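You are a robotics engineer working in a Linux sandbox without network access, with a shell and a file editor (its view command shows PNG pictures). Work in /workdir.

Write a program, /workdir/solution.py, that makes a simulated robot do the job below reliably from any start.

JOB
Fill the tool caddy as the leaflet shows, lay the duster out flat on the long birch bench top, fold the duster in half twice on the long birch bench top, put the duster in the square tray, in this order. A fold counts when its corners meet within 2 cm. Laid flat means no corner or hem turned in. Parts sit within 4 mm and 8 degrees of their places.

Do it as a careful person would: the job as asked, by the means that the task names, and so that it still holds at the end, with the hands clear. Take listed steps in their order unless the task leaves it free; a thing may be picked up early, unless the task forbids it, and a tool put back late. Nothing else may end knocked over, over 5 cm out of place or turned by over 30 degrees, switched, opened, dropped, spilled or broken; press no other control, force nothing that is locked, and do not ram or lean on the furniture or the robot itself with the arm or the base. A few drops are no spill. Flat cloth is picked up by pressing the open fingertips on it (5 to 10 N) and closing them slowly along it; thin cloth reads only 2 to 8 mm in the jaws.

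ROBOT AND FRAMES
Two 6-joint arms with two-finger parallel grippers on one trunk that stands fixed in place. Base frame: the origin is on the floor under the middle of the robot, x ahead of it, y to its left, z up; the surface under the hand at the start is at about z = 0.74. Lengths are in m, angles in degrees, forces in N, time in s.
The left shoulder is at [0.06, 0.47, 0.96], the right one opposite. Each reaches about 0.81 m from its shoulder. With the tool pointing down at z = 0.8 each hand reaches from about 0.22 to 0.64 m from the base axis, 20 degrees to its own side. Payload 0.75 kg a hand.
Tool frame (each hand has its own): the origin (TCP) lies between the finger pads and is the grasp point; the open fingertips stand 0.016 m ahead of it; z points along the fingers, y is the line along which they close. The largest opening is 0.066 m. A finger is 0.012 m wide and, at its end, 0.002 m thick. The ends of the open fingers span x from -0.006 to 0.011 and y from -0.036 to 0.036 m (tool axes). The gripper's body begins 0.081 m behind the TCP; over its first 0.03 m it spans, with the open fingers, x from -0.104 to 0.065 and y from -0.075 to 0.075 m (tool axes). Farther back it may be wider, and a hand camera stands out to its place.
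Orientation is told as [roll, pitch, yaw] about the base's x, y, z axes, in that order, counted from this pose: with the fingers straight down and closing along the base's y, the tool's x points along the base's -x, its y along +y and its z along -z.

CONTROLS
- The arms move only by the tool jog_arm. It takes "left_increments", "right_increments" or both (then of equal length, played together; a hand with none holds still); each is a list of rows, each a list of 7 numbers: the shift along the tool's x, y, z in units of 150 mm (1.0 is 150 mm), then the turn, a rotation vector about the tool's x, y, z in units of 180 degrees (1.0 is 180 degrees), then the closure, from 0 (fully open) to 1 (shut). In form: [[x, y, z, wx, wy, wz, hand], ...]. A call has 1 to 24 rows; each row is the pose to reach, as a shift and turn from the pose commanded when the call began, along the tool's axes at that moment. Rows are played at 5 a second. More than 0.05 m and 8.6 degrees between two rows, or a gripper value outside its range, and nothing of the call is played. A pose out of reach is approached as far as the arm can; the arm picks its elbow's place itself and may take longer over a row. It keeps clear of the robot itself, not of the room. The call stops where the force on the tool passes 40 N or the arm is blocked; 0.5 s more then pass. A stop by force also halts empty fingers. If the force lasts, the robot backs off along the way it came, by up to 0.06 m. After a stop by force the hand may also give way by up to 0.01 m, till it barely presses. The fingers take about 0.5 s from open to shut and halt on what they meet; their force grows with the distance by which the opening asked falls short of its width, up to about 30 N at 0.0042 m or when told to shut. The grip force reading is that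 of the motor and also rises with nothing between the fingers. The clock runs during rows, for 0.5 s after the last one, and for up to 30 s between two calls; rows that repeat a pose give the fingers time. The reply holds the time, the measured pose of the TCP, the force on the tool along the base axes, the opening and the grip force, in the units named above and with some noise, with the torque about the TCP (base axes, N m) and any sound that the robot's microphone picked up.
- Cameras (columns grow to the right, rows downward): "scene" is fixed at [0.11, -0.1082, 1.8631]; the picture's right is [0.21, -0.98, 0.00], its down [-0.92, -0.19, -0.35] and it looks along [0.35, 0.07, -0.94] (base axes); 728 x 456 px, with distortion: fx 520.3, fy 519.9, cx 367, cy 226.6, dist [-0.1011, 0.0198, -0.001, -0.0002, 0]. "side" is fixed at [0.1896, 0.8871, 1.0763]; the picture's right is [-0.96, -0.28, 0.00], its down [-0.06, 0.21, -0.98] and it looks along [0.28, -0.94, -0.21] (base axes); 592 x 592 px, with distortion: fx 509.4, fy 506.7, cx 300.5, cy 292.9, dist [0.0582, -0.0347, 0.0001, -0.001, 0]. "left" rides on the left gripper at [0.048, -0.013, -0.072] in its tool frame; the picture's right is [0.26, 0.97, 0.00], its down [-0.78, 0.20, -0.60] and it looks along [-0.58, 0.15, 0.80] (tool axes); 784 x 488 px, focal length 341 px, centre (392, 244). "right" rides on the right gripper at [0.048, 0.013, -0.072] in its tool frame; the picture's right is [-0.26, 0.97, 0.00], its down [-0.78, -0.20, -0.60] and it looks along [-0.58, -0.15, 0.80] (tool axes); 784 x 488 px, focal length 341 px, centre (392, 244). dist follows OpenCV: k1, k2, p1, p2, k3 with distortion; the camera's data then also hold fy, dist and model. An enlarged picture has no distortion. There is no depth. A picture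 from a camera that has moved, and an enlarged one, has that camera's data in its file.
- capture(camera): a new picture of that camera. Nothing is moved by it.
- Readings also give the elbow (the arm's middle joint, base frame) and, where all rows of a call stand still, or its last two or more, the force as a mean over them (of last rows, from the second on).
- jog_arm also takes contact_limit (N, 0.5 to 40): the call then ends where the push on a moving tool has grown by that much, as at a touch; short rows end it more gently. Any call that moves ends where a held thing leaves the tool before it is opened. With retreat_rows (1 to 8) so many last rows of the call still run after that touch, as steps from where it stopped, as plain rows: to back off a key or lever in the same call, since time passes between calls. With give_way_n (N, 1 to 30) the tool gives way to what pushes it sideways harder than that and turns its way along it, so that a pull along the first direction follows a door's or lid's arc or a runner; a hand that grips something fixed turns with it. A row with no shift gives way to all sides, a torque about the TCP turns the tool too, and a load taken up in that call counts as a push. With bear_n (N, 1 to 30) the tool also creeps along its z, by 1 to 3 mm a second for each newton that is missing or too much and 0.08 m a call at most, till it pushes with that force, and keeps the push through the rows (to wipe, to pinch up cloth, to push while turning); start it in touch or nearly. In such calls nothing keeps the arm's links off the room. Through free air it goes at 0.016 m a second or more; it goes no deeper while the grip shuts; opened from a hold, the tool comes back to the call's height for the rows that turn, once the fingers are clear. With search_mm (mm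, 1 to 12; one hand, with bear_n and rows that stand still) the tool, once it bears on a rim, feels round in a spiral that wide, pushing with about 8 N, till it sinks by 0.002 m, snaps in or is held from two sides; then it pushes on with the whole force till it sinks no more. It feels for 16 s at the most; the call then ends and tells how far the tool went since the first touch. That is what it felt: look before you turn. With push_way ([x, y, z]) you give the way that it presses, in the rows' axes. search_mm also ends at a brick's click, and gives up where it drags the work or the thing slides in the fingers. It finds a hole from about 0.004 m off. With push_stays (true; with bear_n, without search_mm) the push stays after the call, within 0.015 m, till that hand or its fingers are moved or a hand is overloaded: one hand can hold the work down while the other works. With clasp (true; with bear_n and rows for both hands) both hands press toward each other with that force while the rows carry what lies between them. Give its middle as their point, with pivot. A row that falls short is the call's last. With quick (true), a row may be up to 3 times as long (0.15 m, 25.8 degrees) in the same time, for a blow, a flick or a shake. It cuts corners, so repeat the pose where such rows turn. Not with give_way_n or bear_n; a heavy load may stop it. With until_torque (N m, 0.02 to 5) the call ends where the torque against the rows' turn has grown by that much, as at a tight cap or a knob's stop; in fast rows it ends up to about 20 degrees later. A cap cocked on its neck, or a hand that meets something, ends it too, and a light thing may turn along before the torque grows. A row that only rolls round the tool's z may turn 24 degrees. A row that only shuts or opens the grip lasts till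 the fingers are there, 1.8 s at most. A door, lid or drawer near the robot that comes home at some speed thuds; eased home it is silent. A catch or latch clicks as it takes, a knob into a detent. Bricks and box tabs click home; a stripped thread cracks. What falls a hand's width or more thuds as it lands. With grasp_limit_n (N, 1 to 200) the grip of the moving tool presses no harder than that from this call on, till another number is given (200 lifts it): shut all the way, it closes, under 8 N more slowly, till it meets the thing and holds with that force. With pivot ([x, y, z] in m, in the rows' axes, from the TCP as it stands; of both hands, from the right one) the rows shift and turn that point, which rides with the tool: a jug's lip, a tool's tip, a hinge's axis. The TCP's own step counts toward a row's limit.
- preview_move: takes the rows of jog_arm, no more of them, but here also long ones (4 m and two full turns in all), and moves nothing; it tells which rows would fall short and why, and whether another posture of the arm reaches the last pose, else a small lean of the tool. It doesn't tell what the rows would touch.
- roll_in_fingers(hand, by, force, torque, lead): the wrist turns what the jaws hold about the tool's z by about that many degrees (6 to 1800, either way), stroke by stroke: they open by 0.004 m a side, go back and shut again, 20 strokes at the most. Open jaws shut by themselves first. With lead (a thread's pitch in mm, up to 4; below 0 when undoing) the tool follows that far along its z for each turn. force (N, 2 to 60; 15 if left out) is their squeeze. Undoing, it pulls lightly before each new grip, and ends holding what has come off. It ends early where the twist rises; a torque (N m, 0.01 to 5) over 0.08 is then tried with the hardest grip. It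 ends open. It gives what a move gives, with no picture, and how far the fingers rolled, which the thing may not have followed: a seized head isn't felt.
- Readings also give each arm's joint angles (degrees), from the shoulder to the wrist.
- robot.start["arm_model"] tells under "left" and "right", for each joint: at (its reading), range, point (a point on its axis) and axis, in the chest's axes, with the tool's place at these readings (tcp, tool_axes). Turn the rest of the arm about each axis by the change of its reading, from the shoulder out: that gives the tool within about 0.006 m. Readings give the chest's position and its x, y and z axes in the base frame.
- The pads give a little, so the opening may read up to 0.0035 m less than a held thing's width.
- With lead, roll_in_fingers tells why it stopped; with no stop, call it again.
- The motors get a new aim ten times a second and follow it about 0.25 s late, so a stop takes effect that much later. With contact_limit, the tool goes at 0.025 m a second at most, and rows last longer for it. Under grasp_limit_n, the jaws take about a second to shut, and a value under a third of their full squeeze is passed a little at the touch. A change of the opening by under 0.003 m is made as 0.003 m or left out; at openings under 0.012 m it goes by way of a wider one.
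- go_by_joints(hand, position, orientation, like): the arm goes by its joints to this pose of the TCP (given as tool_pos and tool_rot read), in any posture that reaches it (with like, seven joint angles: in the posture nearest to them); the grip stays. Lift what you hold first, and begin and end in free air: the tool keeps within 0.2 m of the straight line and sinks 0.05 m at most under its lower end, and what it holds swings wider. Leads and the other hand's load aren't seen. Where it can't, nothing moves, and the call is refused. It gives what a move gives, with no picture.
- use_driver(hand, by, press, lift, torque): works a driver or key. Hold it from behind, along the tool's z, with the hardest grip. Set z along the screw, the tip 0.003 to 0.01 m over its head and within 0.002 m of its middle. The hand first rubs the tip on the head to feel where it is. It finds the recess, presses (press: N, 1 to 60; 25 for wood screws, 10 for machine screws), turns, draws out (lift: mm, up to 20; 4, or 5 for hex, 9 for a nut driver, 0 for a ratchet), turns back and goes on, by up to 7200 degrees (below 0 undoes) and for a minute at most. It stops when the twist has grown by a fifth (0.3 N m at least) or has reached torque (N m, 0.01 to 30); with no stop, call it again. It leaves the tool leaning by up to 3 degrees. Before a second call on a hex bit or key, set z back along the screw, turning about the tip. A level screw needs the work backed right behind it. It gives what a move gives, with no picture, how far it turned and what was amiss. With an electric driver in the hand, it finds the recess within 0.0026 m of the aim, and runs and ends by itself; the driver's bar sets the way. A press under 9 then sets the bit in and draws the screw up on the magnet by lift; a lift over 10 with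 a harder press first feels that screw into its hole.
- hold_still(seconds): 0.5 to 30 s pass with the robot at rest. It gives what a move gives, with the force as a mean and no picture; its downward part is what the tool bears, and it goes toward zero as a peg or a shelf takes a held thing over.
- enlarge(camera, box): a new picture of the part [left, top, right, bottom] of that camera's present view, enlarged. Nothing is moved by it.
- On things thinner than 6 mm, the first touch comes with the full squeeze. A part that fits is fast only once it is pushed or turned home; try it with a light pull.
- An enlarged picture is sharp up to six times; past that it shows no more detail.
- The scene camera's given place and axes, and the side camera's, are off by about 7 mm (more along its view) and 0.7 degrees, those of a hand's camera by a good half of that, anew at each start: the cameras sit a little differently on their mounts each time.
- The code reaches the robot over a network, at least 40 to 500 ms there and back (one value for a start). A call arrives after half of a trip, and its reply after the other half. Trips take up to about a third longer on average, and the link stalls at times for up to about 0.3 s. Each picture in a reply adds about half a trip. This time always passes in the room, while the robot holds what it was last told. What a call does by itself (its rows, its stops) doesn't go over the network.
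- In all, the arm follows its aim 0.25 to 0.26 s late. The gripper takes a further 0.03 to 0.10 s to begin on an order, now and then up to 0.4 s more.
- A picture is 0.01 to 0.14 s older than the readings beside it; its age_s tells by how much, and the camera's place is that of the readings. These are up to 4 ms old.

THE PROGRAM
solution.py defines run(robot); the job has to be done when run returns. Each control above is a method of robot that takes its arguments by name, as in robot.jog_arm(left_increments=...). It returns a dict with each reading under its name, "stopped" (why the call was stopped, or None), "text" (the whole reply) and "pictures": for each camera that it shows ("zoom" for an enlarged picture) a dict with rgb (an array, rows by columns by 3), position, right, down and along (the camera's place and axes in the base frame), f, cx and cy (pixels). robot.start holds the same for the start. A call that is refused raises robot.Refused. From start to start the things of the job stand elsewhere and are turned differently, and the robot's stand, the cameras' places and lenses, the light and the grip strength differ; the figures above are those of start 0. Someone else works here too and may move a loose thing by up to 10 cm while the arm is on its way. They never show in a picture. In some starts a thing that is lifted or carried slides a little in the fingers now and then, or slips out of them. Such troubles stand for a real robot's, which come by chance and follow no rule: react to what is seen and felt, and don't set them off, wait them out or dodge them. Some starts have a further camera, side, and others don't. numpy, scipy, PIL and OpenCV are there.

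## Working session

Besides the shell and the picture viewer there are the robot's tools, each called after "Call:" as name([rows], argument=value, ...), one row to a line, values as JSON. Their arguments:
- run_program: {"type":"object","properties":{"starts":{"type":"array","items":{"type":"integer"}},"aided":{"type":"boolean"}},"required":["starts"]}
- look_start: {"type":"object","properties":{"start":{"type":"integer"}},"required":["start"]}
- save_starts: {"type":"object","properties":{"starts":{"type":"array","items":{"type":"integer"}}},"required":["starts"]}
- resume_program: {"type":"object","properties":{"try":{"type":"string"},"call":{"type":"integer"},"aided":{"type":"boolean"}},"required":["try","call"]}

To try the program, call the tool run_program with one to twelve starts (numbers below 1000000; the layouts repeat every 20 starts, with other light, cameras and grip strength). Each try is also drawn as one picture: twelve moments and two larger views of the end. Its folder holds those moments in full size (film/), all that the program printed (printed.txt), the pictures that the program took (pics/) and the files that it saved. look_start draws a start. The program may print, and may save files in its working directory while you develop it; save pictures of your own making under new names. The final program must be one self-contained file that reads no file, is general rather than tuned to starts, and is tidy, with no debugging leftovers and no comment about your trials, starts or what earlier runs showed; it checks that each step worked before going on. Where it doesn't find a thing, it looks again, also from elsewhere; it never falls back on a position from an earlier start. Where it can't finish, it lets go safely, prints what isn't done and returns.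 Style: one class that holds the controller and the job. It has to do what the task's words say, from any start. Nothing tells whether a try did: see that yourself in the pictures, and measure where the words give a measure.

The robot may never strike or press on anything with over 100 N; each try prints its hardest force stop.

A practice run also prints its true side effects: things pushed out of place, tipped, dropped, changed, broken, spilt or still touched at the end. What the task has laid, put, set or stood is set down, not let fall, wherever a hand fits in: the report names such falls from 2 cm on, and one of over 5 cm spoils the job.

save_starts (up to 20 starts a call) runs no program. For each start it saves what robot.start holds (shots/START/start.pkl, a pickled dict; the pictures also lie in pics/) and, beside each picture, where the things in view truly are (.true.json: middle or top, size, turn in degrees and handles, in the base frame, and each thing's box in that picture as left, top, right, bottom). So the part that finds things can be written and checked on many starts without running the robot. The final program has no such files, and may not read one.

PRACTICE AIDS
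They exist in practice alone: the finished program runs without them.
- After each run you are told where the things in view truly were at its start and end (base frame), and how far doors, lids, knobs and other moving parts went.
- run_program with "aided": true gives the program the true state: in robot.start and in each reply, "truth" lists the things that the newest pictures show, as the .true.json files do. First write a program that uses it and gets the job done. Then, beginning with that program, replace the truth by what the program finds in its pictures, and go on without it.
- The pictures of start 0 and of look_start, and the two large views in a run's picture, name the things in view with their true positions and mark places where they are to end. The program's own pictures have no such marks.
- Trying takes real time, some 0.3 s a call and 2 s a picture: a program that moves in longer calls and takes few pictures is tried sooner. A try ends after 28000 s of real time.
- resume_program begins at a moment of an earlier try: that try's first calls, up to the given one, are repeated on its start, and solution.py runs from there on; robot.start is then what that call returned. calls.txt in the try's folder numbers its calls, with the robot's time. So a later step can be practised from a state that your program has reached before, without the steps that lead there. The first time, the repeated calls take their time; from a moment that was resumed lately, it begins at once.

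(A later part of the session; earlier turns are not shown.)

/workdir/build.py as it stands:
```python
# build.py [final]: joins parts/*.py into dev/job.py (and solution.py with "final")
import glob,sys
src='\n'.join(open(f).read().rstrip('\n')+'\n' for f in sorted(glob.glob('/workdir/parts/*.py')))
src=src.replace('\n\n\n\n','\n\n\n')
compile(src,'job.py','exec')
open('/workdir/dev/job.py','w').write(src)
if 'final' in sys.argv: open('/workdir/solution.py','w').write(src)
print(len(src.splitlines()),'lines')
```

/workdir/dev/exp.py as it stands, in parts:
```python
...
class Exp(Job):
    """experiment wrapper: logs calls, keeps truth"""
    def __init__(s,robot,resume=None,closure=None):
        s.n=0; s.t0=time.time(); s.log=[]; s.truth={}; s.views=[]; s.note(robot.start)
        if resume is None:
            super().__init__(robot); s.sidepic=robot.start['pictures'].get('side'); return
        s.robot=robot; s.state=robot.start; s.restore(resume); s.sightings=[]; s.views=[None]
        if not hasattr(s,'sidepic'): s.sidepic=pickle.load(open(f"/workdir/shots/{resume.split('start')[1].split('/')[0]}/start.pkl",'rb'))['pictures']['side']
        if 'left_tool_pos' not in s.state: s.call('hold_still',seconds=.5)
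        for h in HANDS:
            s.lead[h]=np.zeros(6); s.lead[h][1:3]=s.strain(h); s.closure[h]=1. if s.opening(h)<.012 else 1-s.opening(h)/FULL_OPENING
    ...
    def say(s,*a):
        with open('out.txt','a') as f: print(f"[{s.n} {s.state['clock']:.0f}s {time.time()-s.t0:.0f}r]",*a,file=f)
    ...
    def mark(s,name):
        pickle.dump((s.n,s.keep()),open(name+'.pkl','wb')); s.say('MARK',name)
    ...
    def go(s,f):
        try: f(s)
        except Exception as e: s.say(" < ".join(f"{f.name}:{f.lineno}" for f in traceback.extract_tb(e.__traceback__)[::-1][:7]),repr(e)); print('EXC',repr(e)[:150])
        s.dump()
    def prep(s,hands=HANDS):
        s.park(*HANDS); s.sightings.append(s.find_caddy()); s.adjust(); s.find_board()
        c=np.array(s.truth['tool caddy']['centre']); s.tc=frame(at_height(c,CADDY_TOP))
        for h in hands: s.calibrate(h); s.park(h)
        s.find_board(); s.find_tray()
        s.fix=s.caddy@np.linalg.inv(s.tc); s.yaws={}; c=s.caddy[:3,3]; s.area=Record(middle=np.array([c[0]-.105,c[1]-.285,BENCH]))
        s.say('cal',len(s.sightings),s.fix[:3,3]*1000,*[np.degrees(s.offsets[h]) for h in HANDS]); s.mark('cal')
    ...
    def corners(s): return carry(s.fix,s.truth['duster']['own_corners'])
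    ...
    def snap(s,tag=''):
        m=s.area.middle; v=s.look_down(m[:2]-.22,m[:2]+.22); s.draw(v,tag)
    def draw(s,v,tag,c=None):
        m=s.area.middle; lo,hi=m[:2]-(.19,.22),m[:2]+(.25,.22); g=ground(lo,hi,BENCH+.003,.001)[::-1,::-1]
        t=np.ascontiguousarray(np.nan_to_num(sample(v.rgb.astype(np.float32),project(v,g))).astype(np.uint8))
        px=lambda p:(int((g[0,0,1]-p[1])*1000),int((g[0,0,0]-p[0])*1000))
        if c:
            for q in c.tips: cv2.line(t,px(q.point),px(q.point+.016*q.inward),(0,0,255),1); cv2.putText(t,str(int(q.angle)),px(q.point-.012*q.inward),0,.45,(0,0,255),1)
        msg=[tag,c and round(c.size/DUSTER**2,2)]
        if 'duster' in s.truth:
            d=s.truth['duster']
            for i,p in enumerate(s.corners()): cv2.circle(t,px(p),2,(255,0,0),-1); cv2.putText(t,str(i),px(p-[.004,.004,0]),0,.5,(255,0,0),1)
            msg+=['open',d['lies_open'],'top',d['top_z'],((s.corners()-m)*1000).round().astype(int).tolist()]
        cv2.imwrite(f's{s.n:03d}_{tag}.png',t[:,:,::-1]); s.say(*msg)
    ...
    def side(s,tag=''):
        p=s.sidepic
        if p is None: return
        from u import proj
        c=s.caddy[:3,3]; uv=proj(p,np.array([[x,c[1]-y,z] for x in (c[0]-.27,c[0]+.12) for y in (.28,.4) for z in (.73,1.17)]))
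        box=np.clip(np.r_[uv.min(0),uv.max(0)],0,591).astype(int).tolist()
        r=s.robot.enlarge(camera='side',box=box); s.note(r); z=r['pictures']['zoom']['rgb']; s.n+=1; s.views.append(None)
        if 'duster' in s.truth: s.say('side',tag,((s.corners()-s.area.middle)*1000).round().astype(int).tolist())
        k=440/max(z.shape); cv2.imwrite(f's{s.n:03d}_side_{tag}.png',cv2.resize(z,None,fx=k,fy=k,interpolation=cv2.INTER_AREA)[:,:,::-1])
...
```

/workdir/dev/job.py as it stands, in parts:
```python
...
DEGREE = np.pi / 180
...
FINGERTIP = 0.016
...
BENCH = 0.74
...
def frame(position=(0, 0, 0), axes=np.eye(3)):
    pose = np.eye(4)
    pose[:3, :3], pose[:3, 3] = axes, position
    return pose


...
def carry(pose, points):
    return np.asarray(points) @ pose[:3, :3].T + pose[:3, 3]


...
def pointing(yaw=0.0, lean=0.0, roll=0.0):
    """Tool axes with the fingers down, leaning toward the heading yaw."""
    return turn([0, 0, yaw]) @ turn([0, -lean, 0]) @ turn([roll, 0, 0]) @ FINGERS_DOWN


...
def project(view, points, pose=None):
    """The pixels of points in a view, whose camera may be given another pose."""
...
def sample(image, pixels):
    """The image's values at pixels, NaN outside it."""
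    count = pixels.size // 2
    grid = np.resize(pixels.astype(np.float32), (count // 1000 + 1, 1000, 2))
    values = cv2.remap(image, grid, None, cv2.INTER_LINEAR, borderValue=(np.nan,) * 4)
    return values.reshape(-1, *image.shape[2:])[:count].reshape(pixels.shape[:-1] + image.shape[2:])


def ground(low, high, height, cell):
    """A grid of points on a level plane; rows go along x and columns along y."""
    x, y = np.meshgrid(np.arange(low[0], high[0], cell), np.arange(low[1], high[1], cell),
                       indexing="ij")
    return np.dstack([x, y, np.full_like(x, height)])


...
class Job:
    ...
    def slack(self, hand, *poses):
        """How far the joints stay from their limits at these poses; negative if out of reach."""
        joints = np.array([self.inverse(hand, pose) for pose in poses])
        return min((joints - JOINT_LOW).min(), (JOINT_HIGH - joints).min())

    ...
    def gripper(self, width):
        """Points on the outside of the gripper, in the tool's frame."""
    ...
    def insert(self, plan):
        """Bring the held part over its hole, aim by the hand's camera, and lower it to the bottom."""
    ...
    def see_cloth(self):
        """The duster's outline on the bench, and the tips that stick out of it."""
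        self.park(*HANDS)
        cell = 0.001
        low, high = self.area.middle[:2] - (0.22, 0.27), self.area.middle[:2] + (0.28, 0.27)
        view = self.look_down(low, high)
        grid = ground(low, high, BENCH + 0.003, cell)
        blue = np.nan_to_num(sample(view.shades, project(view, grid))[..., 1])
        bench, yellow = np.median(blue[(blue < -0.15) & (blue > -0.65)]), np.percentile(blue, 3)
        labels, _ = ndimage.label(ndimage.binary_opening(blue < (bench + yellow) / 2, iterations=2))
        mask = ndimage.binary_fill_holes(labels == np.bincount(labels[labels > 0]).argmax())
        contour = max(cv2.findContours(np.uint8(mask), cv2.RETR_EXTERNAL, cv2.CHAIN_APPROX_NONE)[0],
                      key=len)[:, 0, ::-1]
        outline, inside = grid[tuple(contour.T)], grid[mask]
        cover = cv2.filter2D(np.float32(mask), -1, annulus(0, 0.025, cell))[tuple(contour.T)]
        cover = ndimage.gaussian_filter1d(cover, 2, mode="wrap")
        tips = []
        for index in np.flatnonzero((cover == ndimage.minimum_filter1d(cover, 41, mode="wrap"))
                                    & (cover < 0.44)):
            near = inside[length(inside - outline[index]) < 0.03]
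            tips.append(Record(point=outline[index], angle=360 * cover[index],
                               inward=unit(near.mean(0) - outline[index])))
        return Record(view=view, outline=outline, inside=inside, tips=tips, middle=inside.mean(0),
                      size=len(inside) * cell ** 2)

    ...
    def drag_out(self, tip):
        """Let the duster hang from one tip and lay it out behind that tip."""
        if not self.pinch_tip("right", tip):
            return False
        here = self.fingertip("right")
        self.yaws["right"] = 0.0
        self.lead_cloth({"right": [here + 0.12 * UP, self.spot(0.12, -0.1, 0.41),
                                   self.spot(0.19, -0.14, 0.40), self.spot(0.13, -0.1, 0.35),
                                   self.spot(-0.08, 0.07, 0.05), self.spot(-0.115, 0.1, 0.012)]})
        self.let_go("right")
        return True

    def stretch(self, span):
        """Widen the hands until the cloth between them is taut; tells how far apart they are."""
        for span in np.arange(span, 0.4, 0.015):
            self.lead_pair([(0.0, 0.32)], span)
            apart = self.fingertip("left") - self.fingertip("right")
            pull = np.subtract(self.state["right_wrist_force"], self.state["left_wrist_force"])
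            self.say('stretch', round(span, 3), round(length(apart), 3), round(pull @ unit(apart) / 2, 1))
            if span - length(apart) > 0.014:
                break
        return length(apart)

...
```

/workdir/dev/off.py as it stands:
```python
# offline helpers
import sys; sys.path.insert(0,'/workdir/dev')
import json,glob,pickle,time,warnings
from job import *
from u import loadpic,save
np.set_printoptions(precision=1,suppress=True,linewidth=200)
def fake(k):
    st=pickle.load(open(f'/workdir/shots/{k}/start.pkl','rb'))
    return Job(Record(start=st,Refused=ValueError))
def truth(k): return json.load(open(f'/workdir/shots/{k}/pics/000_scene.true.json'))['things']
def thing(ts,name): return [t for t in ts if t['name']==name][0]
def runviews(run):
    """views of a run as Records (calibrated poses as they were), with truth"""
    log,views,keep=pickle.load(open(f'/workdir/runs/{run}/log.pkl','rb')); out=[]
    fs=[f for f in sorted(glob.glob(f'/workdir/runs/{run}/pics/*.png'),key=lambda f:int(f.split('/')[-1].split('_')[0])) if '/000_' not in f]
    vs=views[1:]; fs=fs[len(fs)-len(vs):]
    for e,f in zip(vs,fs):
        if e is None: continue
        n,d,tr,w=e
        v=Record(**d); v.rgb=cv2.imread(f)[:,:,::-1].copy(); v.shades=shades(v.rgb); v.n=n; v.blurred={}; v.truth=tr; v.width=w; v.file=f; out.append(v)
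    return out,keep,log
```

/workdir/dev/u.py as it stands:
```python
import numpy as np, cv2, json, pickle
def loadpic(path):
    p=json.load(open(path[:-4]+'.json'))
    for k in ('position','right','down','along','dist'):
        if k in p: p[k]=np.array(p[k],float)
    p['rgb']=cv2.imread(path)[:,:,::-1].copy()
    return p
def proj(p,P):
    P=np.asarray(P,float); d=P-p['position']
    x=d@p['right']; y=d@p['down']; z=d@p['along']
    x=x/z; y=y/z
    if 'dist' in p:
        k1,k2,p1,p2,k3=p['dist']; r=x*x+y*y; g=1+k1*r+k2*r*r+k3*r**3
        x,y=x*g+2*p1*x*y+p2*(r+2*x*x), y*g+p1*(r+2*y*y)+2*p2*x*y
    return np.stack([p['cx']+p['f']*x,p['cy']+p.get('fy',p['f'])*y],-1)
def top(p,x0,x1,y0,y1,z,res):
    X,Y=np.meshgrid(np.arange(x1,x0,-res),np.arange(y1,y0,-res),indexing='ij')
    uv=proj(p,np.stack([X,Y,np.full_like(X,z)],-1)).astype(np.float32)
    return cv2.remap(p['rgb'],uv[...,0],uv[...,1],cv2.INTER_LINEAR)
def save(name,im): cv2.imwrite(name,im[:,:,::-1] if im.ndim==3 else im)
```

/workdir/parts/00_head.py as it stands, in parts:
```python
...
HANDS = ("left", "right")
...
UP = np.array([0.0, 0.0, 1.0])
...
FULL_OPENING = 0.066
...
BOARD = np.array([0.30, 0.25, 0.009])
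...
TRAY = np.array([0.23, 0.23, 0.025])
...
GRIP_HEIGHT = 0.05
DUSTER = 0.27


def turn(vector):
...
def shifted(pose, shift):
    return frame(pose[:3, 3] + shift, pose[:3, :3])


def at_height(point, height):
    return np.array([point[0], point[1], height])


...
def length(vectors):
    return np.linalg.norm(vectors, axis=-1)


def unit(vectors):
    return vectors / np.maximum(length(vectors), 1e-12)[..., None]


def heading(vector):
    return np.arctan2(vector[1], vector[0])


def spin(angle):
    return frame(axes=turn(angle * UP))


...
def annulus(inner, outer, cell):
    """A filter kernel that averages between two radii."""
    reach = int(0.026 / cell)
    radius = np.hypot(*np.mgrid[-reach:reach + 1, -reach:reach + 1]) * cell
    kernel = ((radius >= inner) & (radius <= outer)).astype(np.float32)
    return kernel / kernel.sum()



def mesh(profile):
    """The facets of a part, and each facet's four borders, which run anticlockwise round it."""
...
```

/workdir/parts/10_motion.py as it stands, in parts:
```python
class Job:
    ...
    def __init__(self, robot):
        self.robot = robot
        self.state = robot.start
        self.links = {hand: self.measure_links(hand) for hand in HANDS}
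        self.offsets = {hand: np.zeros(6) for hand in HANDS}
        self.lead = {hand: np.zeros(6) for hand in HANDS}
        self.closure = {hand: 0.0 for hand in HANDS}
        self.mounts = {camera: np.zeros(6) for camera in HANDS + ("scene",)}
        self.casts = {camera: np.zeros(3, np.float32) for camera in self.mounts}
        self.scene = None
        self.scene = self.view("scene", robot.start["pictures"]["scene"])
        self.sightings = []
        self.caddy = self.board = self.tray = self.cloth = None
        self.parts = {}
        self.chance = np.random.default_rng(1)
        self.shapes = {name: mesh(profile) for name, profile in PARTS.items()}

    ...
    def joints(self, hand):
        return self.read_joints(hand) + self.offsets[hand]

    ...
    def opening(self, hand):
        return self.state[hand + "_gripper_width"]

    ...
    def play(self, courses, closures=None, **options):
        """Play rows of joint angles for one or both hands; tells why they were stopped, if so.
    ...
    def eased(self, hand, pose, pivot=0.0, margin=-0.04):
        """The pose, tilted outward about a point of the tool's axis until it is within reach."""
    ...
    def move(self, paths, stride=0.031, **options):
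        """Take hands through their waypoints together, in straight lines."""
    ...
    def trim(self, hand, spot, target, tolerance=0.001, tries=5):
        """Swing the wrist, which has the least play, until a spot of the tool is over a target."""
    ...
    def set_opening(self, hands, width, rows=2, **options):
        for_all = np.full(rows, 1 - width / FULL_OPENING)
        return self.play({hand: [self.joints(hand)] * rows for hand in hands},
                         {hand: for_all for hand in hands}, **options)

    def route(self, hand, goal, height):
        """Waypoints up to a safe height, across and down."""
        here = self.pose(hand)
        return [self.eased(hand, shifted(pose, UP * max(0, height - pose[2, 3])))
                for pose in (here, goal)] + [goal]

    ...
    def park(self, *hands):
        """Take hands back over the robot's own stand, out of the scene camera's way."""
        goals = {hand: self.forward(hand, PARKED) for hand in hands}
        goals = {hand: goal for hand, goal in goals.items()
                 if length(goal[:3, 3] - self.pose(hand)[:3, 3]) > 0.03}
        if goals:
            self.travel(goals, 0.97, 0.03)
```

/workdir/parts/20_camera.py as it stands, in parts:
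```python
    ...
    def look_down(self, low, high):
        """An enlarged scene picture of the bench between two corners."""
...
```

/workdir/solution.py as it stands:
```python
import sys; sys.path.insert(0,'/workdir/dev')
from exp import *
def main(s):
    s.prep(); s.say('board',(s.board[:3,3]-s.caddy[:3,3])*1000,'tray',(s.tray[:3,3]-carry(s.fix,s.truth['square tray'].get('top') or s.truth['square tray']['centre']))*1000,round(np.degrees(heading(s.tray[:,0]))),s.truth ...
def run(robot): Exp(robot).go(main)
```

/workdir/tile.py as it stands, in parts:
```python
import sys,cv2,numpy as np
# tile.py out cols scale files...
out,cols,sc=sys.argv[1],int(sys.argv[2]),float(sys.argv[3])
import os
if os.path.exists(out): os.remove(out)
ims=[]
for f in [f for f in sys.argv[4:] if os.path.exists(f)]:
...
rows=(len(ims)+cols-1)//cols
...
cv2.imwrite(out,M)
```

```bash
cd /workdir && ls runs/011_start0 runs/012_start9 runs/010_start0 | tr '\n' ' '; python tile.py v/a.png 5 0.62 runs/012_start9/s*.png runs/011_start0/s*.png; cat runs/012_start9/out.txt | cut -c1-170 | tail -30
```

```text
runs/010_start0: cal.pkl calls.txt film film.png flat.pkl log.pkl out.txt pics printed.txt s035_heap.png s049_moved.png s063_moved.png s083_side_hang.png s084_hang.png s086_stretch.png s088_stretch.png s090_side_far.png s092_side_half.png s094_side_down.png s098_laid.png solution.py  runs/011_start0: cal.pkl calls.txt film film.png log.pkl out.txt pics printed.txt s036_see.png solution.py  runs/012_start9: calls.txt film film.png log.pkl out.txt pics printed.txt s038_side_a.png s040_side_b.png s042_side_up.png s044_side_x.png s046_side_turned.png s049_side_turned.png solution.py [38 125s 4r] side a [[37, -74, 78], [92, 14, 142], [150, -56, 374], [72, -31, 216]]
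[40 128s 9r] side b [[32, -74, 78], [87, 15, 143], [150, -56, 375], [72, -32, 216]]
[42 130s 12r] side up [[37, -69, 127], [98, 18, 193], [152, -53, 428], [75, -28, 266]]
[44 140s 31r] side x [[20, -57, 129], [89, 25, 192], [148, -43, 431], [71, -9, 268]]
[46 144s 38r] side turned [[136, -131, 77], [48, -75, 137], [135, -19, 366], [88, -87, 213]]
[49 153s 53r] side turned [[88, 20, 96], [149, -25, 156], [94, -87, 359], [114, -27, 234]]
```

View /workdir/v/a.png

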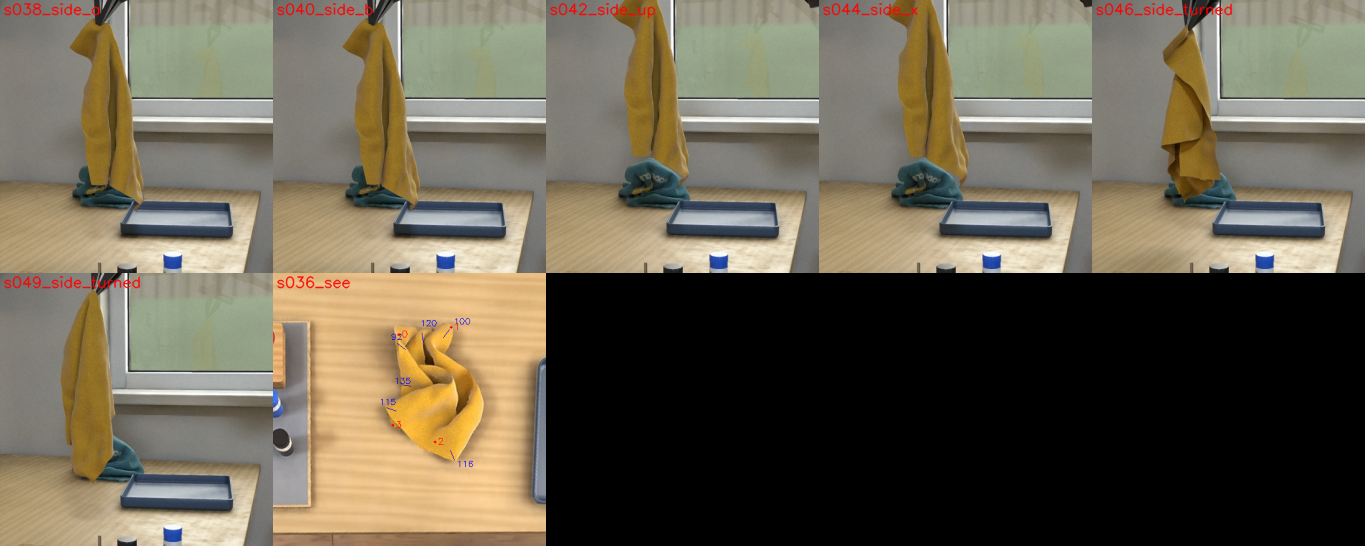

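```bash
cd /workdir && python tile.py v/a.png 6 0.55 runs/010_start0/s*.png runs/010_start9/s*.png; cat runs/010_start0/out.txt | cut -c1-170 | tail -22; cat runs/010_start0/solution.py
```

```text
[34 60s 49r] cal 15 [-1.9 -2.3  0. ] [-0.1 -0.1 -0.2  0.5  1.  -1.6] [ 0.2  0.3 -0.3 -0.3  0.6  4.5]
[34 60s 49r] MARK cal
[35 60s 49r] heap open 0.27 top 0.801 [[577, -139, 741], [589, -223, 748], [404, -197, 741], [431, -129, 741]] [0.066, 0.066]
[43 82s 84r] pinched 1 [ 571.9 -217.1  741. ] right [ 572.1 -216.6  754.6] F [5.6, 3.1, -4.4] w 0.0018 8.4 None
[49 96s 104r] moved open 0.26 top 0.789 [[560, -245, 741], [389, -282, 751], [383, -186, 741], [436, -133, 741]] [0.066, 0.0348]
[58 115s 128r] pinched 0 [ 542.3 -241.8  741. ] right [ 538.8 -241.8  758.4] F [2.0, 0.4, -4.3] w 0.0018 29.7 None
[63 128s 150r] moved open 0.23 top 0.796 [[347, -37, 762], [406, -223, 749], [326, -162, 741], [362, -65, 741]] [0.066, 0.0348]
[73 153s 188r] pinched 0 [350.4 -54.8 741. ] left [348.2 -51.9 750.1] F [1.0, -2.0, -4.5] w 0.0018 30.2 None
[81 169s 233r] pinched 1 [ 395.7 -199.4  741. ] right [ 394.8 -201.2  765.7] F [2.0, 1.9, -4.8] w 0.0018 30.0 None
[84 173s 248r] hang open 0.27 top 1.09 [[332, -43, 986], [426, -259, 1077], [467, -146, 987], [455, -47, 1039]] [0.0018, 0.0018]
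[85 174s 251r]  left [ 413.9  -48.6 1058.2] F [10.5, -20.6, 5.2] w 0.0018 30.3 None
[85 174s 251r]  right [ 421.2 -262.  1059.8] F [9.8, 10.6, 5.2] w 0.0018 30.1 None
[86 174s 252r] stretch open 0.29 top 1.089 [[323, -54, 987], [425, -264, 1078], [466, -148, 992], [445, -44, 1033]] [0.0018, 0.0018]
[87 175s 255r]  left [ 406.5  -44.8 1059.4] F [2.9, -16.6, -3.8] w 0.002 29.9 None
[87 175s 255r]  right [ 416.2 -262.7 1060.2] F [9.9, 20.2, 2.7] w 0.0018 29.7 None
[88 175s 256r] stretch open 0.28 top 1.088 [[320, -58, 986], [420, -264, 1078], [458, -147, 993], [436, -40, 1033]] [0.002, 0.0018]
[98 193s 303r] laid open 0.57 top 0.77 [[233, -72, 685], [311, -316, 743], [459, -221, 751], [442, -40, 741]] [0.0352, 0.0352]
[98 193s 303r] MARK flat
import sys; sys.path.insert(0,'/workdir/dev')
from exp import *
def main(s):
    s.prep(); c=s.caddy[:3,3]; x0=c[0]-.265+.035; yl=c[1]-.125-.04; yr=yl-.24; ym=(yl+yr)/2
    s.snap('heap')
    s.take('right',1)
    s.lead_cloth({'right':[s.fingertip('right')+[0,-.02,.06],[x0+.1,ym-.1,.82],[x0+.08,ym-.1,.76]]}); s.drop('right'); s.snap('moved')
    s.take('right',0)
    s.lead_cloth({'right':[s.fingertip('right')+[0,0,.06],[x0+.06,yl-.02,.82],[x0+.03,yl-.01,.76]]}); s.drop('right'); s.snap('moved')
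    s.take('left',0,closing=np.pi/2); s.take('right',1,closing=np.pi/2)
    def both(path,half=.12,**kw): s.lead_cloth({'left':[[x,ym+half,z] for x,z in path],'right':[[x,ym-half,z] for x,z in path]},**kw)
    s.carrying={h:pointing(0) for h in HANDS}
    both([(x0+.1,.9),(x0+.12,1.06)],.10); s.side('hang'); s.snap('hang')
    for half in (.115,.125): both([(x0+.12,1.06)],half); s.rep('left'); s.rep('right'); s.snap('stretch')
    both([(x0+.27,1.04)]); s.side('far')
    both([(x0+.26,1.0),(x0+.13,.87)]); s.side('half')
    both([(x0+.02,.77),(x0,.75)]); s.side('down'); s.drop(*HANDS); s.snap('laid'); s.mark('flat')
def run(robot): Exp(robot).go(main)
```

View /workdir/v/a.png

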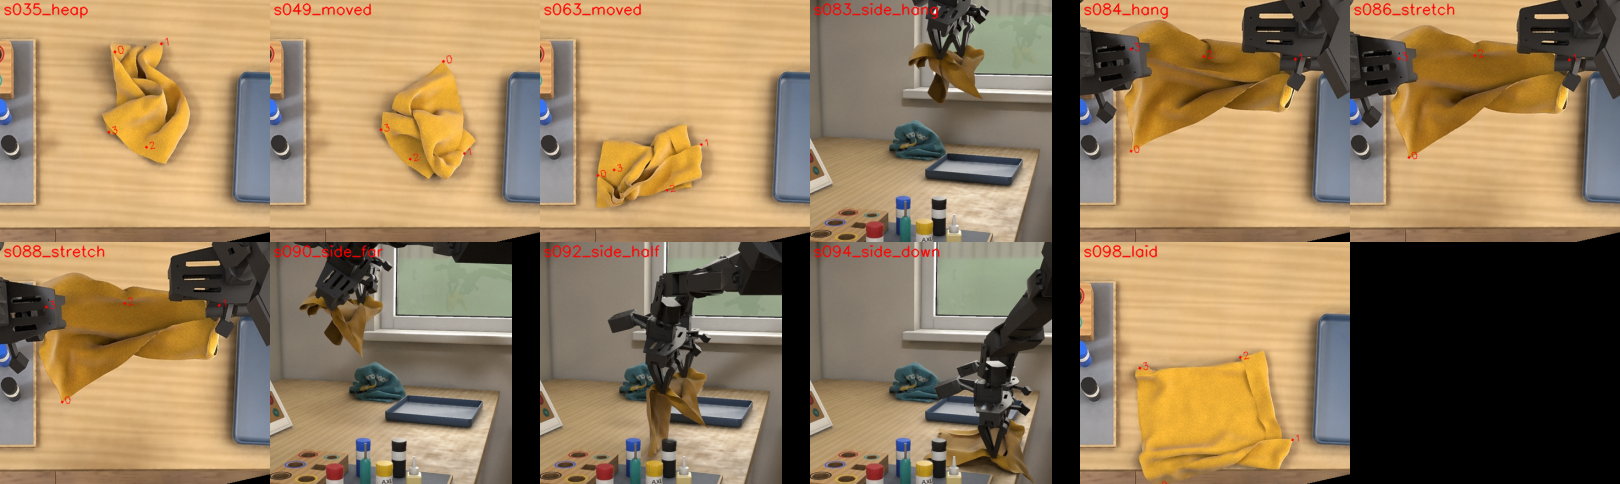

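```bash
cd /workdir && ls runs/010_start0/pics | tail -4; python -c "
import cv2,glob
f=sorted(glob.glob('runs/010_start0/pics/*zoom*.png'))[-1]; im=cv2.imread(f); print(f,im.shape); cv2.imwrite('v/a.png',im)"
```

```text
117_zoom.json
117_zoom.png
121_zoom.json
121_zoom.png
runs/010_start0/pics/121_zoom.png (453, 728, 3)
```

View /workdir/v/a.png

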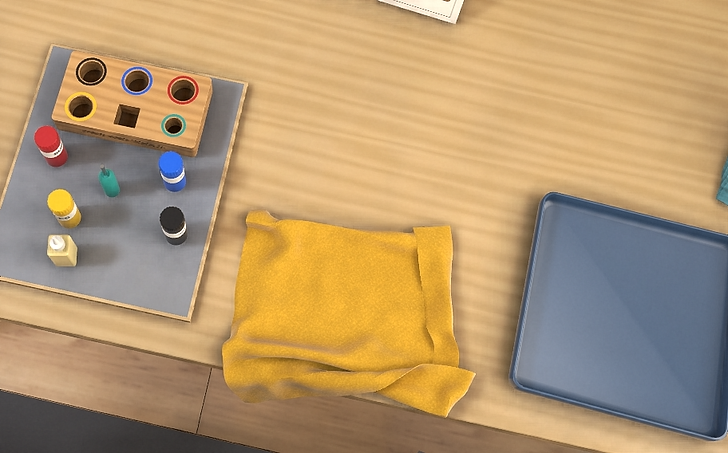

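```bash
cd /workdir && cat > t1.py <<'E'
import sys; sys.path.insert(0,'/workdir/dev')
from off import *
s=fake(0); print(s.links['left'])
for z in (0.74,0.80,0.88,1.03):
  out=[]
  for lean in (0,15,30,45,55,60,70,80,90):
    best=0
    for r in np.arange(.4,.85,.005):
        ax=pointing(-np.pi/4,lean*DEGREE); p=s.links['left'].shoulder+r*np.array([.7071,-.7071,0]); p[2]=z
        if s.slack('left',frame(p-FINGERTIP*ax[:,2],ax))>0.0: best=r
    pts=carry(frame(-FINGERTIP*ax[:,2],ax),s.gripper(.04))
    out.append(f"{lean}:{best:.3f}({pts[:,2].min()*1000:.0f})")
  print(z,*out)
for by in (.08,.13,.23):
  for bx in (.40,.45):
    yl=by-.125-.035; print(bx,by,[round(float(np.hypot(bx-.18+d-.06,yl-.47)),3) for d in (.02,.1,.155,.2,.29)])
print(fake(0).robot.start['arm_model']['left']['range'])
E
python t1.py
```

```text
namespace(shoulder=array([0.1, 0.5, 1. ]), upper=np.float64(0.30589707419326523), crook=np.float64(0.1958531821824926), fore=np.float64(0.29994867894358196), hand=np.float64(0.1997461889498771))
0.74 0:0.580(0) 15:0.635(-2) 30:0.680(-3) 45:0.000(-5) 55:0.000(-10) 60:0.000(-20) 70:0.000(-38) 80:0.000(-55) 90:0.000(-70)
0.8 0:0.590(0) 15:0.645(-2) 30:0.695(-3) 45:0.735(-5) 55:0.000(-10) 60:0.000(-20) 70:0.000(-38) 80:0.000(-55) 90:0.000(-70)
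0.88 0:0.575(0) 15:0.635(-2) 30:0.690(-3) 45:0.740(-5) 55:0.765(-10) 60:0.000(-20) 70:0.000(-38) 80:0.000(-55) 90:0.000(-70)
1.03 0:0.520(0) 15:0.580(-2) 30:0.640(-3) 45:0.700(-5) 55:0.735(-10) 60:0.750(-20) 70:0.775(-38) 80:0.000(-55) 90:0.000(-70)
0.4 0.08 [0.579, 0.608, 0.634, 0.657, 0.711]
0.45 0.08 [0.596, 0.631, 0.66, 0.686, 0.743]
0.4 0.13 [0.531, 0.564, 0.591, 0.616, 0.673]
0.45 0.13 [0.55, 0.588, 0.619, 0.647, 0.707]
0.4 0.23 [0.439, 0.477, 0.509, 0.538, 0.602]
0.45 0.23 [0.461, 0.506, 0.542, 0.573, 0.64]
[[-175.0, 175.0], [-104.0, 70.0], [0.0, 0.0], [2.0, 178.0], [-175.0, 175.0], [-105.0, 126.0], [-175.0, 175.0]]
```

```bash
cd /workdir && cat > t1.py <<'E'
import sys; sys.path.insert(0,'/workdir/dev')
from off import *
ims=[]
for k in (20,22,25,27,29,31):
    vs,keep,log=runviews(f'013_start{k}'); v=vs[4]
    c=np.array(thing(v.truth,'duster')['centre'])
    g=ground(c[:2]-.13,c[:2]+.13,BENCH+.003,.001)[::-1,::-1]
    p=project(v,g); sh=np.nan_to_num(sample(v.shades,p)); rgb=np.nan_to_num(sample(v.rgb.astype(np.float32),p)).astype(np.uint8)
    b=sh[...,1]; bench=np.median(b[(b<-.1)&(b>-.5)]); yel=np.percentile(b,10)
    print(k,round(bench,2),round(yel,2),np.histogram(b-bench,np.arange(-1.2,.21,.1))[0].tolist())
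    cm=cv2.applyColorMap(np.uint8(np.clip((bench-b)/1.0*255,0,255)),cv2.COLORMAP_JET)
    ims.append(np.vstack([rgb[:,:,::-1],cm]))
cv2.imwrite('v/a.png',np.hstack(ims))
E
rm v/a.png; python t1.py
```

```text
20 -0.3 -1.01 [0, 26, 245, 553, 6286, 4002, 2788, 2616, 2519, 2130, 1773, 21472, 23190, 0]
22 -0.33 -1.0 [8, 31, 90, 751, 4651, 3930, 2560, 2323, 2224, 1974, 1730, 22123, 23088, 153]
25 -0.23 -0.93 [0, 0, 2, 69, 6130, 4799, 2858, 2366, 2232, 1352, 1337, 19795, 21787, 469]
27 -0.29 -0.98 [1, 7, 29, 150, 6263, 4219, 3408, 3387, 2697, 1804, 1437, 21287, 22911, 0]
29 -0.27 -0.94 [0, 0, 6, 114, 4343, 6141, 2691, 2056, 2244, 1913, 1476, 22311, 24305, 0]
31 -0.29 -0.96 [0, 0, 1, 67, 4776, 5389, 2962, 2178, 1710, 1403, 1651, 21934, 23458, 446]
```

View /workdir/v/a.png

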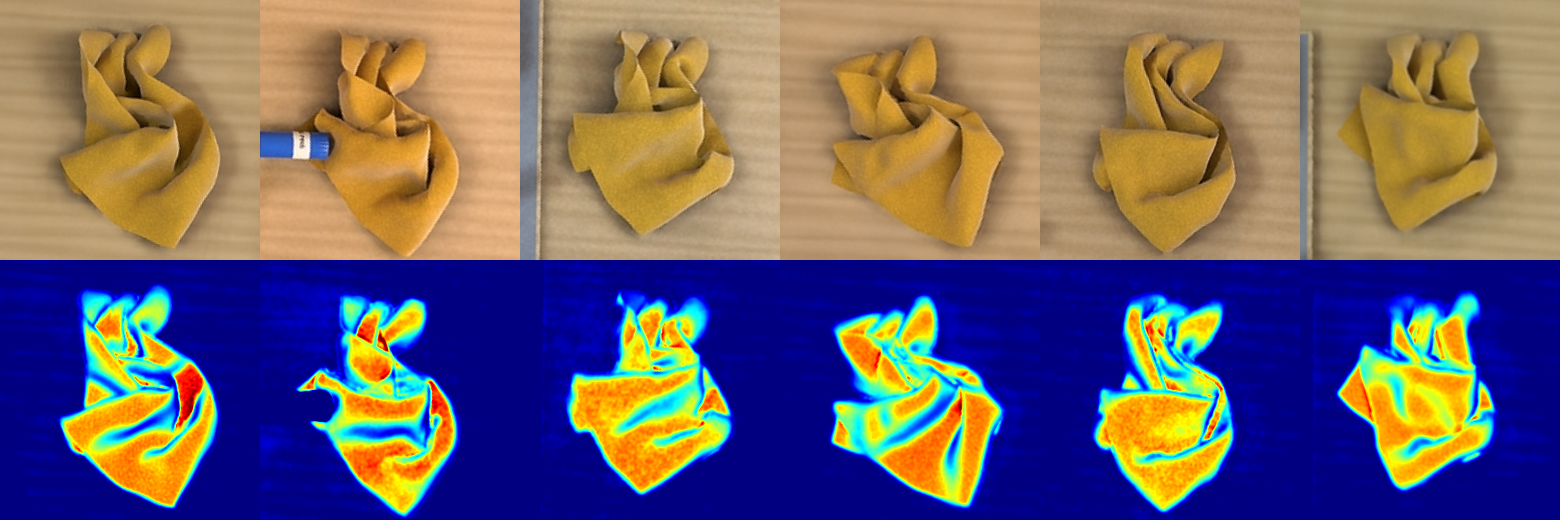

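```bash
cd /workdir
cat > parts/50_cloth_moves.py <<'E'

    # ---- Seeing and handling cloth ----

    def choose_ground(self):
        """Fix the near left corner of the square between board and tray on which the duster is laid."""
        board, tray = (carry(pose, CORNERS * size / 2) for pose, size in ((self.board, BOARD), (self.tray, TRAY)))
        spare = board[:, 1].min() - tray[:, 1].max() - DUSTER
        self.origin = np.array([board[:, 0].min(), board[:, 1].min() - np.clip(spare / 2, 0.015, 0.03), BENCH])

    def spot(self, ahead, across, height=0.0):
        """A point over the duster's square, counted from its near left corner."""
        return self.origin + (ahead, -across, height)

    def see_cloth(self):
        """The duster's outline on the bench, and the tips that stick out of it."""
        self.park(*HANDS)
        cell = 0.001
        low, high = self.spot(-0.08, 0.42)[:2], self.spot(0.42, -0.06)[:2]
        view = self.look_down(low, high)
        grid = ground(low, high, BENCH + 0.003, cell)
        blue = np.nan_to_num(sample(view.shades, project(view, grid))[..., 1])
        yellow = np.median(blue[(blue < -0.1) & (blue > -0.5)]) - blue
        labels, _ = ndimage.label(ndimage.binary_opening(yellow > 0.17, iterations=2))
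        mask = ndimage.binary_fill_holes(labels == np.bincount(labels[(labels > 0) & (yellow > 0.45)]).argmax())
        contour = max(cv2.findContours(np.uint8(mask), cv2.RETR_EXTERNAL, cv2.CHAIN_APPROX_NONE)[0],
                      key=len)[:, 0, ::-1]
        outline, inside = grid[tuple(contour.T)], grid[mask]
        cover = cv2.filter2D(np.float32(mask), -1, annulus(0, 0.025, cell))[tuple(contour.T)]
        cover = ndimage.gaussian_filter1d(cover, 2, mode="wrap")
        tips = []
        for index in np.flatnonzero((cover == ndimage.minimum_filter1d(cover, 41, mode="wrap"))
                                    & (cover < 0.46)):
            near = inside[length(inside - outline[index]) < 0.03]
            tips.append(Record(point=outline[index], index=index, angle=360 * cover[index],
                               inward=unit(near.mean(0) - outline[index])))
        return Record(view=view, outline=outline, inside=inside, tips=tips, middle=inside.mean(0),
                      size=len(inside) * cell ** 2)

    def fingertip(self, hand):
        return carry(self.pose(hand), FINGERTIP * UP)

    def pinch_pose(self, hand, point, inward, freedom=20):
        """A level-jawed tool pose that pinches a pleat along `inward`; None if there is no room."""
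        outward = heading(point - self.links[hand].shoulder)
        options = []
        for swerve, flip, lean in product(range(-60, 61, 10), (0, 180), range(-40, 41, 5)):
            yaw = heading(inward) + (swerve + flip) * DEGREE
            cost = (abs(lean) + 0.5 * abs(swerve) + 3 * max(0, abs(swerve) - freedom)
                    + 12 * (1 - np.cos(yaw - outward)))
            options.append((cost, yaw, lean * DEGREE))
        for _, yaw, lean in sorted(options):
            axes = pointing(yaw, lean)
            pose = frame(point - FINGERTIP * axes[:, 2], axes)
            if self.slack(hand, pose, shifted(pose, 0.05 * UP)) > 0.03:
                return pose
        return None

    def pinch(self, hand, tip, inset=0.017, width=0.04, force=6):
        """Press the open fingertips on a tip of the cloth and close them along it."""
        point = at_height(tip.point + inset * tip.inward, BENCH)
        low = self.pinch_pose(hand, point, tip.inward)
        if low is None:
            return False
        self.closure[hand] = 1 - width / FULL_OPENING
        self.move({hand: self.route(hand, shifted(low, 0.05 * UP), 0.87)})
        self.move({hand: shifted(low, 0.012 * UP)}, stride=0.015)
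        self.trim(hand, FINGERTIP * UP, point, 0.002, 2)
        self.move({hand: shifted(self.pose(hand), UP * (BENCH - 0.003 - self.fingertip(hand)[2]))},
                  stride=0.008)
        closing = np.r_[[self.closure[hand]] * 4, np.linspace(self.closure[hand], 1, 9), 1]
        if self.play({hand: [self.joints(hand)] * len(closing)}, {hand: closing}, bear_n=force,
                     push_way=(-low[2, :3]).tolist()):
            self.set_opening([hand], 0, 3)
        self.move({hand: shifted(self.pose(hand), 0.008 * UP)}, stride=0.005)
        self.pleats[hand] = Record(heading=heading(tip.inward), twist=heading(-low[:, 0]) - heading(tip.inward))
        self.say('pinch', hand, (self.fingertip(hand) - point) * 1000, self.opening(hand) * 1000)
        return self.opening(hand) > 0.0008

    def holding_pose(self, hand, point):
        """The most upright tool pose with the fingertips at a point and the pleat about as wanted."""
        outward = heading(point - self.links[hand].shoulder)
        yaw = outward + np.clip(wrapped(self.pleats[hand].heading + self.pleats[hand].twist - outward), -2.6, 2.6)
        return self.eased(hand, frame(point + FINGERTIP * UP, pointing(yaw)), FINGERTIP, 0.08)

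    def lead_cloth(self, paths, stride=0.025, **options):
        """Take fingertips through points."""
        return self.move({hand: [self.holding_pose(hand, point) for point in path]
                          for hand, path in paths.items()}, stride, **options)

    def let_go(self, *hands, width=0.035):
        self.set_opening(hands, width, 3)
        self.move({hand: self.eased(hand, shifted(self.pose(hand), 0.07 * UP)) for hand in hands})

    def drag_out(self, tip, flip=0):
        """Let the duster hang from one tip and lay it out behind that tip."""
        if self.pinch("right", tip):
            self.lead_cloth({"right": [self.fingertip("right") + 0.15 * UP]})
            self.pleats["right"].heading = (-42 + flip) * DEGREE
            self.lead_cloth({"right": [self.spot(0.28, 0.22, 0.41), self.spot(0.34, 0.31, 0.4)]})
            self.side('hang1')
            self.lead_cloth({"right": [self.spot(0.29, 0.27, 0.35), self.spot(0.07, 0.075, 0.05),
                                       self.spot(0.03, 0.04, 0.012)]})
        self.let_go("right")

    def lead_pair(self, path, span, **options):
        """Take the two hands, `span` apart as far as there is room, through (ahead, height) points."""
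        return self.lead_cloth({
            "left": [self.spot(ahead, 0.012, height) for ahead, height in path],
            "right": [self.spot(ahead, 0.012 + (span if height > 0.06 else min(span, 0.255)), height)
                      for ahead, height in path]}, **options)

    def stretch(self, span, ahead):
        """Widen the hands until the cloth between them is taut; tells how far apart they are."""
        for span in np.arange(span, 0.38, 0.015):
            self.lead_pair([(ahead, 0.31)], span)
            apart = self.fingertip("left") - self.fingertip("right")
            pull = np.subtract(self.state["right_wrist_force"], self.state["left_wrist_force"])
            self.say('stretch', round(span, 3), round(length(apart), 3), round(pull @ unit(apart) / 2, 1))
            if span - length(apart) > 0.012:
                break
        return length(apart)

    def spread(self, left, right, toward):
        """Hold the duster taut by two tips and lay it down by drawing it toward the robot or away."""
        if self.pinch("left", left) and self.pinch("right", right):
            apart = self.fingertip("right") - self.fingertip("left")
            self.lead_cloth({hand: [self.fingertip(hand) + 0.12 * UP] for hand in HANDS})
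            for pleat in self.pleats.values():
                pleat.heading += -np.pi / 2 - heading(apart)
            ahead = 0.12 if toward else 0.02
            self.lead_pair([(ahead, 0.31)], length(apart) - 0.01)
            span = self.stretch(length(apart) + 0.005, ahead)
            self.side('hang2')
            if toward:
                self.lead_pair([(0.30, 0.28), (0.25, 0.225), (0.05, 0.04), (0.012, 0.01)], span)
            else:
                shoulder = self.links["left"].shoulder - self.spot(0, 0.012)
                far = min(0.28, shoulder[0] + np.sqrt(0.68 ** 2 - shoulder[1] ** 2))
                self.lead_pair([(-0.01, 0.275), (far, 0.3 - far), (far, 0.015)], span)
        self.let_go(*HANDS)
E
python - <<'E'
import re
p='/workdir/parts/00_head.py'; s=open(p).read()
s=s.replace('DUSTER = 0.27\n','DUSTER = 0.27\nCORNERS = np.array([(-1, 1, 0), (-1, -1, 0), (1, -1, 0), (1, 1, 0)])\n')
s=s.replace('def spin(angle):','def wrapped(angle):\n    return (angle + np.pi) % (2 * np.pi) - np.pi\n\n\ndef spin(angle):')
s=s.replace("return kernel / kernel.sum()\n\n\n\n","return kernel / kernel.sum()\n\n\n")
open(p,'w').write(s)
p='/workdir/parts/10_motion.py'; s=open(p).read()
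s=s.replace("self.caddy = self.board = self.tray = self.cloth = None\n        self.parts = {}","self.caddy = self.board = self.tray = self.origin = None\n        self.parts = {}\n        self.pleats = {}")
open(p,'w').write(s)
p='/workdir/dev/exp.py'; s=open(p).read()
s=s.replace("s.yaws={}; c=s.caddy[:3,3]; s.area=Record(middle=np.array([c[0]-.105,c[1]-.285,BENCH]))","s.choose_ground()")
s=s.replace("        if 'left_tool_pos' not in s.state","        s.pleats=getattr(s,'pleats',{}); s.choose_ground()\n        if 'left_tool_pos' not in s.state")
s=s.replace("m=s.area.middle; v=s.look_down(m[:2]-.22,m[:2]+.22); s.draw(v,tag)","m=s.spot(.135,.135); v=s.look_down(m[:2]-.22,m[:2]+.22); s.draw(v,tag)")
s=s.replace("m=s.area.middle; lo,hi=m[:2]-(.19,.22),m[:2]+(.25,.22);","m=s.origin; lo,hi=m[:2]-(.05,.35),m[:2]+(.37,.04);")
s=s.replace("((s.corners()-m)*1000)","((s.corners()-m)*[1000,-1000,1000])").replace("((s.corners()-s.area.middle)*1000)","((s.corners()-s.origin)*[1000,-1000,1000])")
s=s.replace("        if p is None: return\n","        if p is None or not getattr(s,'sides',False): return\n")
open(p,'w').write(s)
E
python build.py; for k in $(seq 0 19); do ls shots/$k/pics/000_side.png 2>/dev/null | cut -d/ -f2; done | tr '\n' ' '
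cat > solution.py <<'E'
import sys; sys.path.insert(0,'/workdir/dev')
from exp import *
def main(s):
    s.prep(); flip=180*(int(s.robot.start['left_tool_pos'][0]*1e4)%2); s.say('flip',flip)
    c=s.see_cloth(); s.drag_out(max(c.tips,key=lambda t:t.point@[1,-.6,0]),flip)
    c=s.see_cloth(); s.drag_out(max(c.tips,key=lambda t:t.point@[1,-.9,0]),flip)
    c=s.see_cloth(); s.mark('kite')
    head=min(c.tips,key=lambda t:t.point@[1,-.9,0]); tail=max(c.tips,key=lambda t:t.point@[1,-.9,0]); ax=unit(tail.point-head.point)
    d=length(c.outline-head.point); off=np.abs((c.outline-head.point)@np.cross(UP,ax)); i=np.argmax(off*(d>min(.24,d.max()-.05))*(d<.33))
    near=c.inside[length(c.inside-c.outline[i])<.03]; sh=Record(point=c.outline[i],inward=unit(near.mean(0)-c.outline[i]))
    s.say('kite',d.max(),'shoulder',d[i],(sh.point-s.origin)*1000)
    s.spread(head,sh,True); c=s.see_cloth(); s.mark('lay1')
    head=min(c.tips,key=lambda t:t.point@[1,-.9,0]); D=max([t for t in c.tips if length(t.point-head.point)<.29],key=lambda t:t.point@[1,.5,0])
    s.spread(head,D,False); c=s.see_cloth(); s.mark('lay2')
    s.spread(min(c.tips,key=lambda t:t.point@[1,-.7,0]),min(c.tips,key=lambda t:t.point@[1,.7,0]),True); c=s.see_cloth(); s.mark('lay3')
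def run(robot): Exp(robot).go(main)
E
```

```text
1167 lines
0 1 2 3 4 5 6 7 8 9 10 11 12 13 14 15 16 17 18 19 
```

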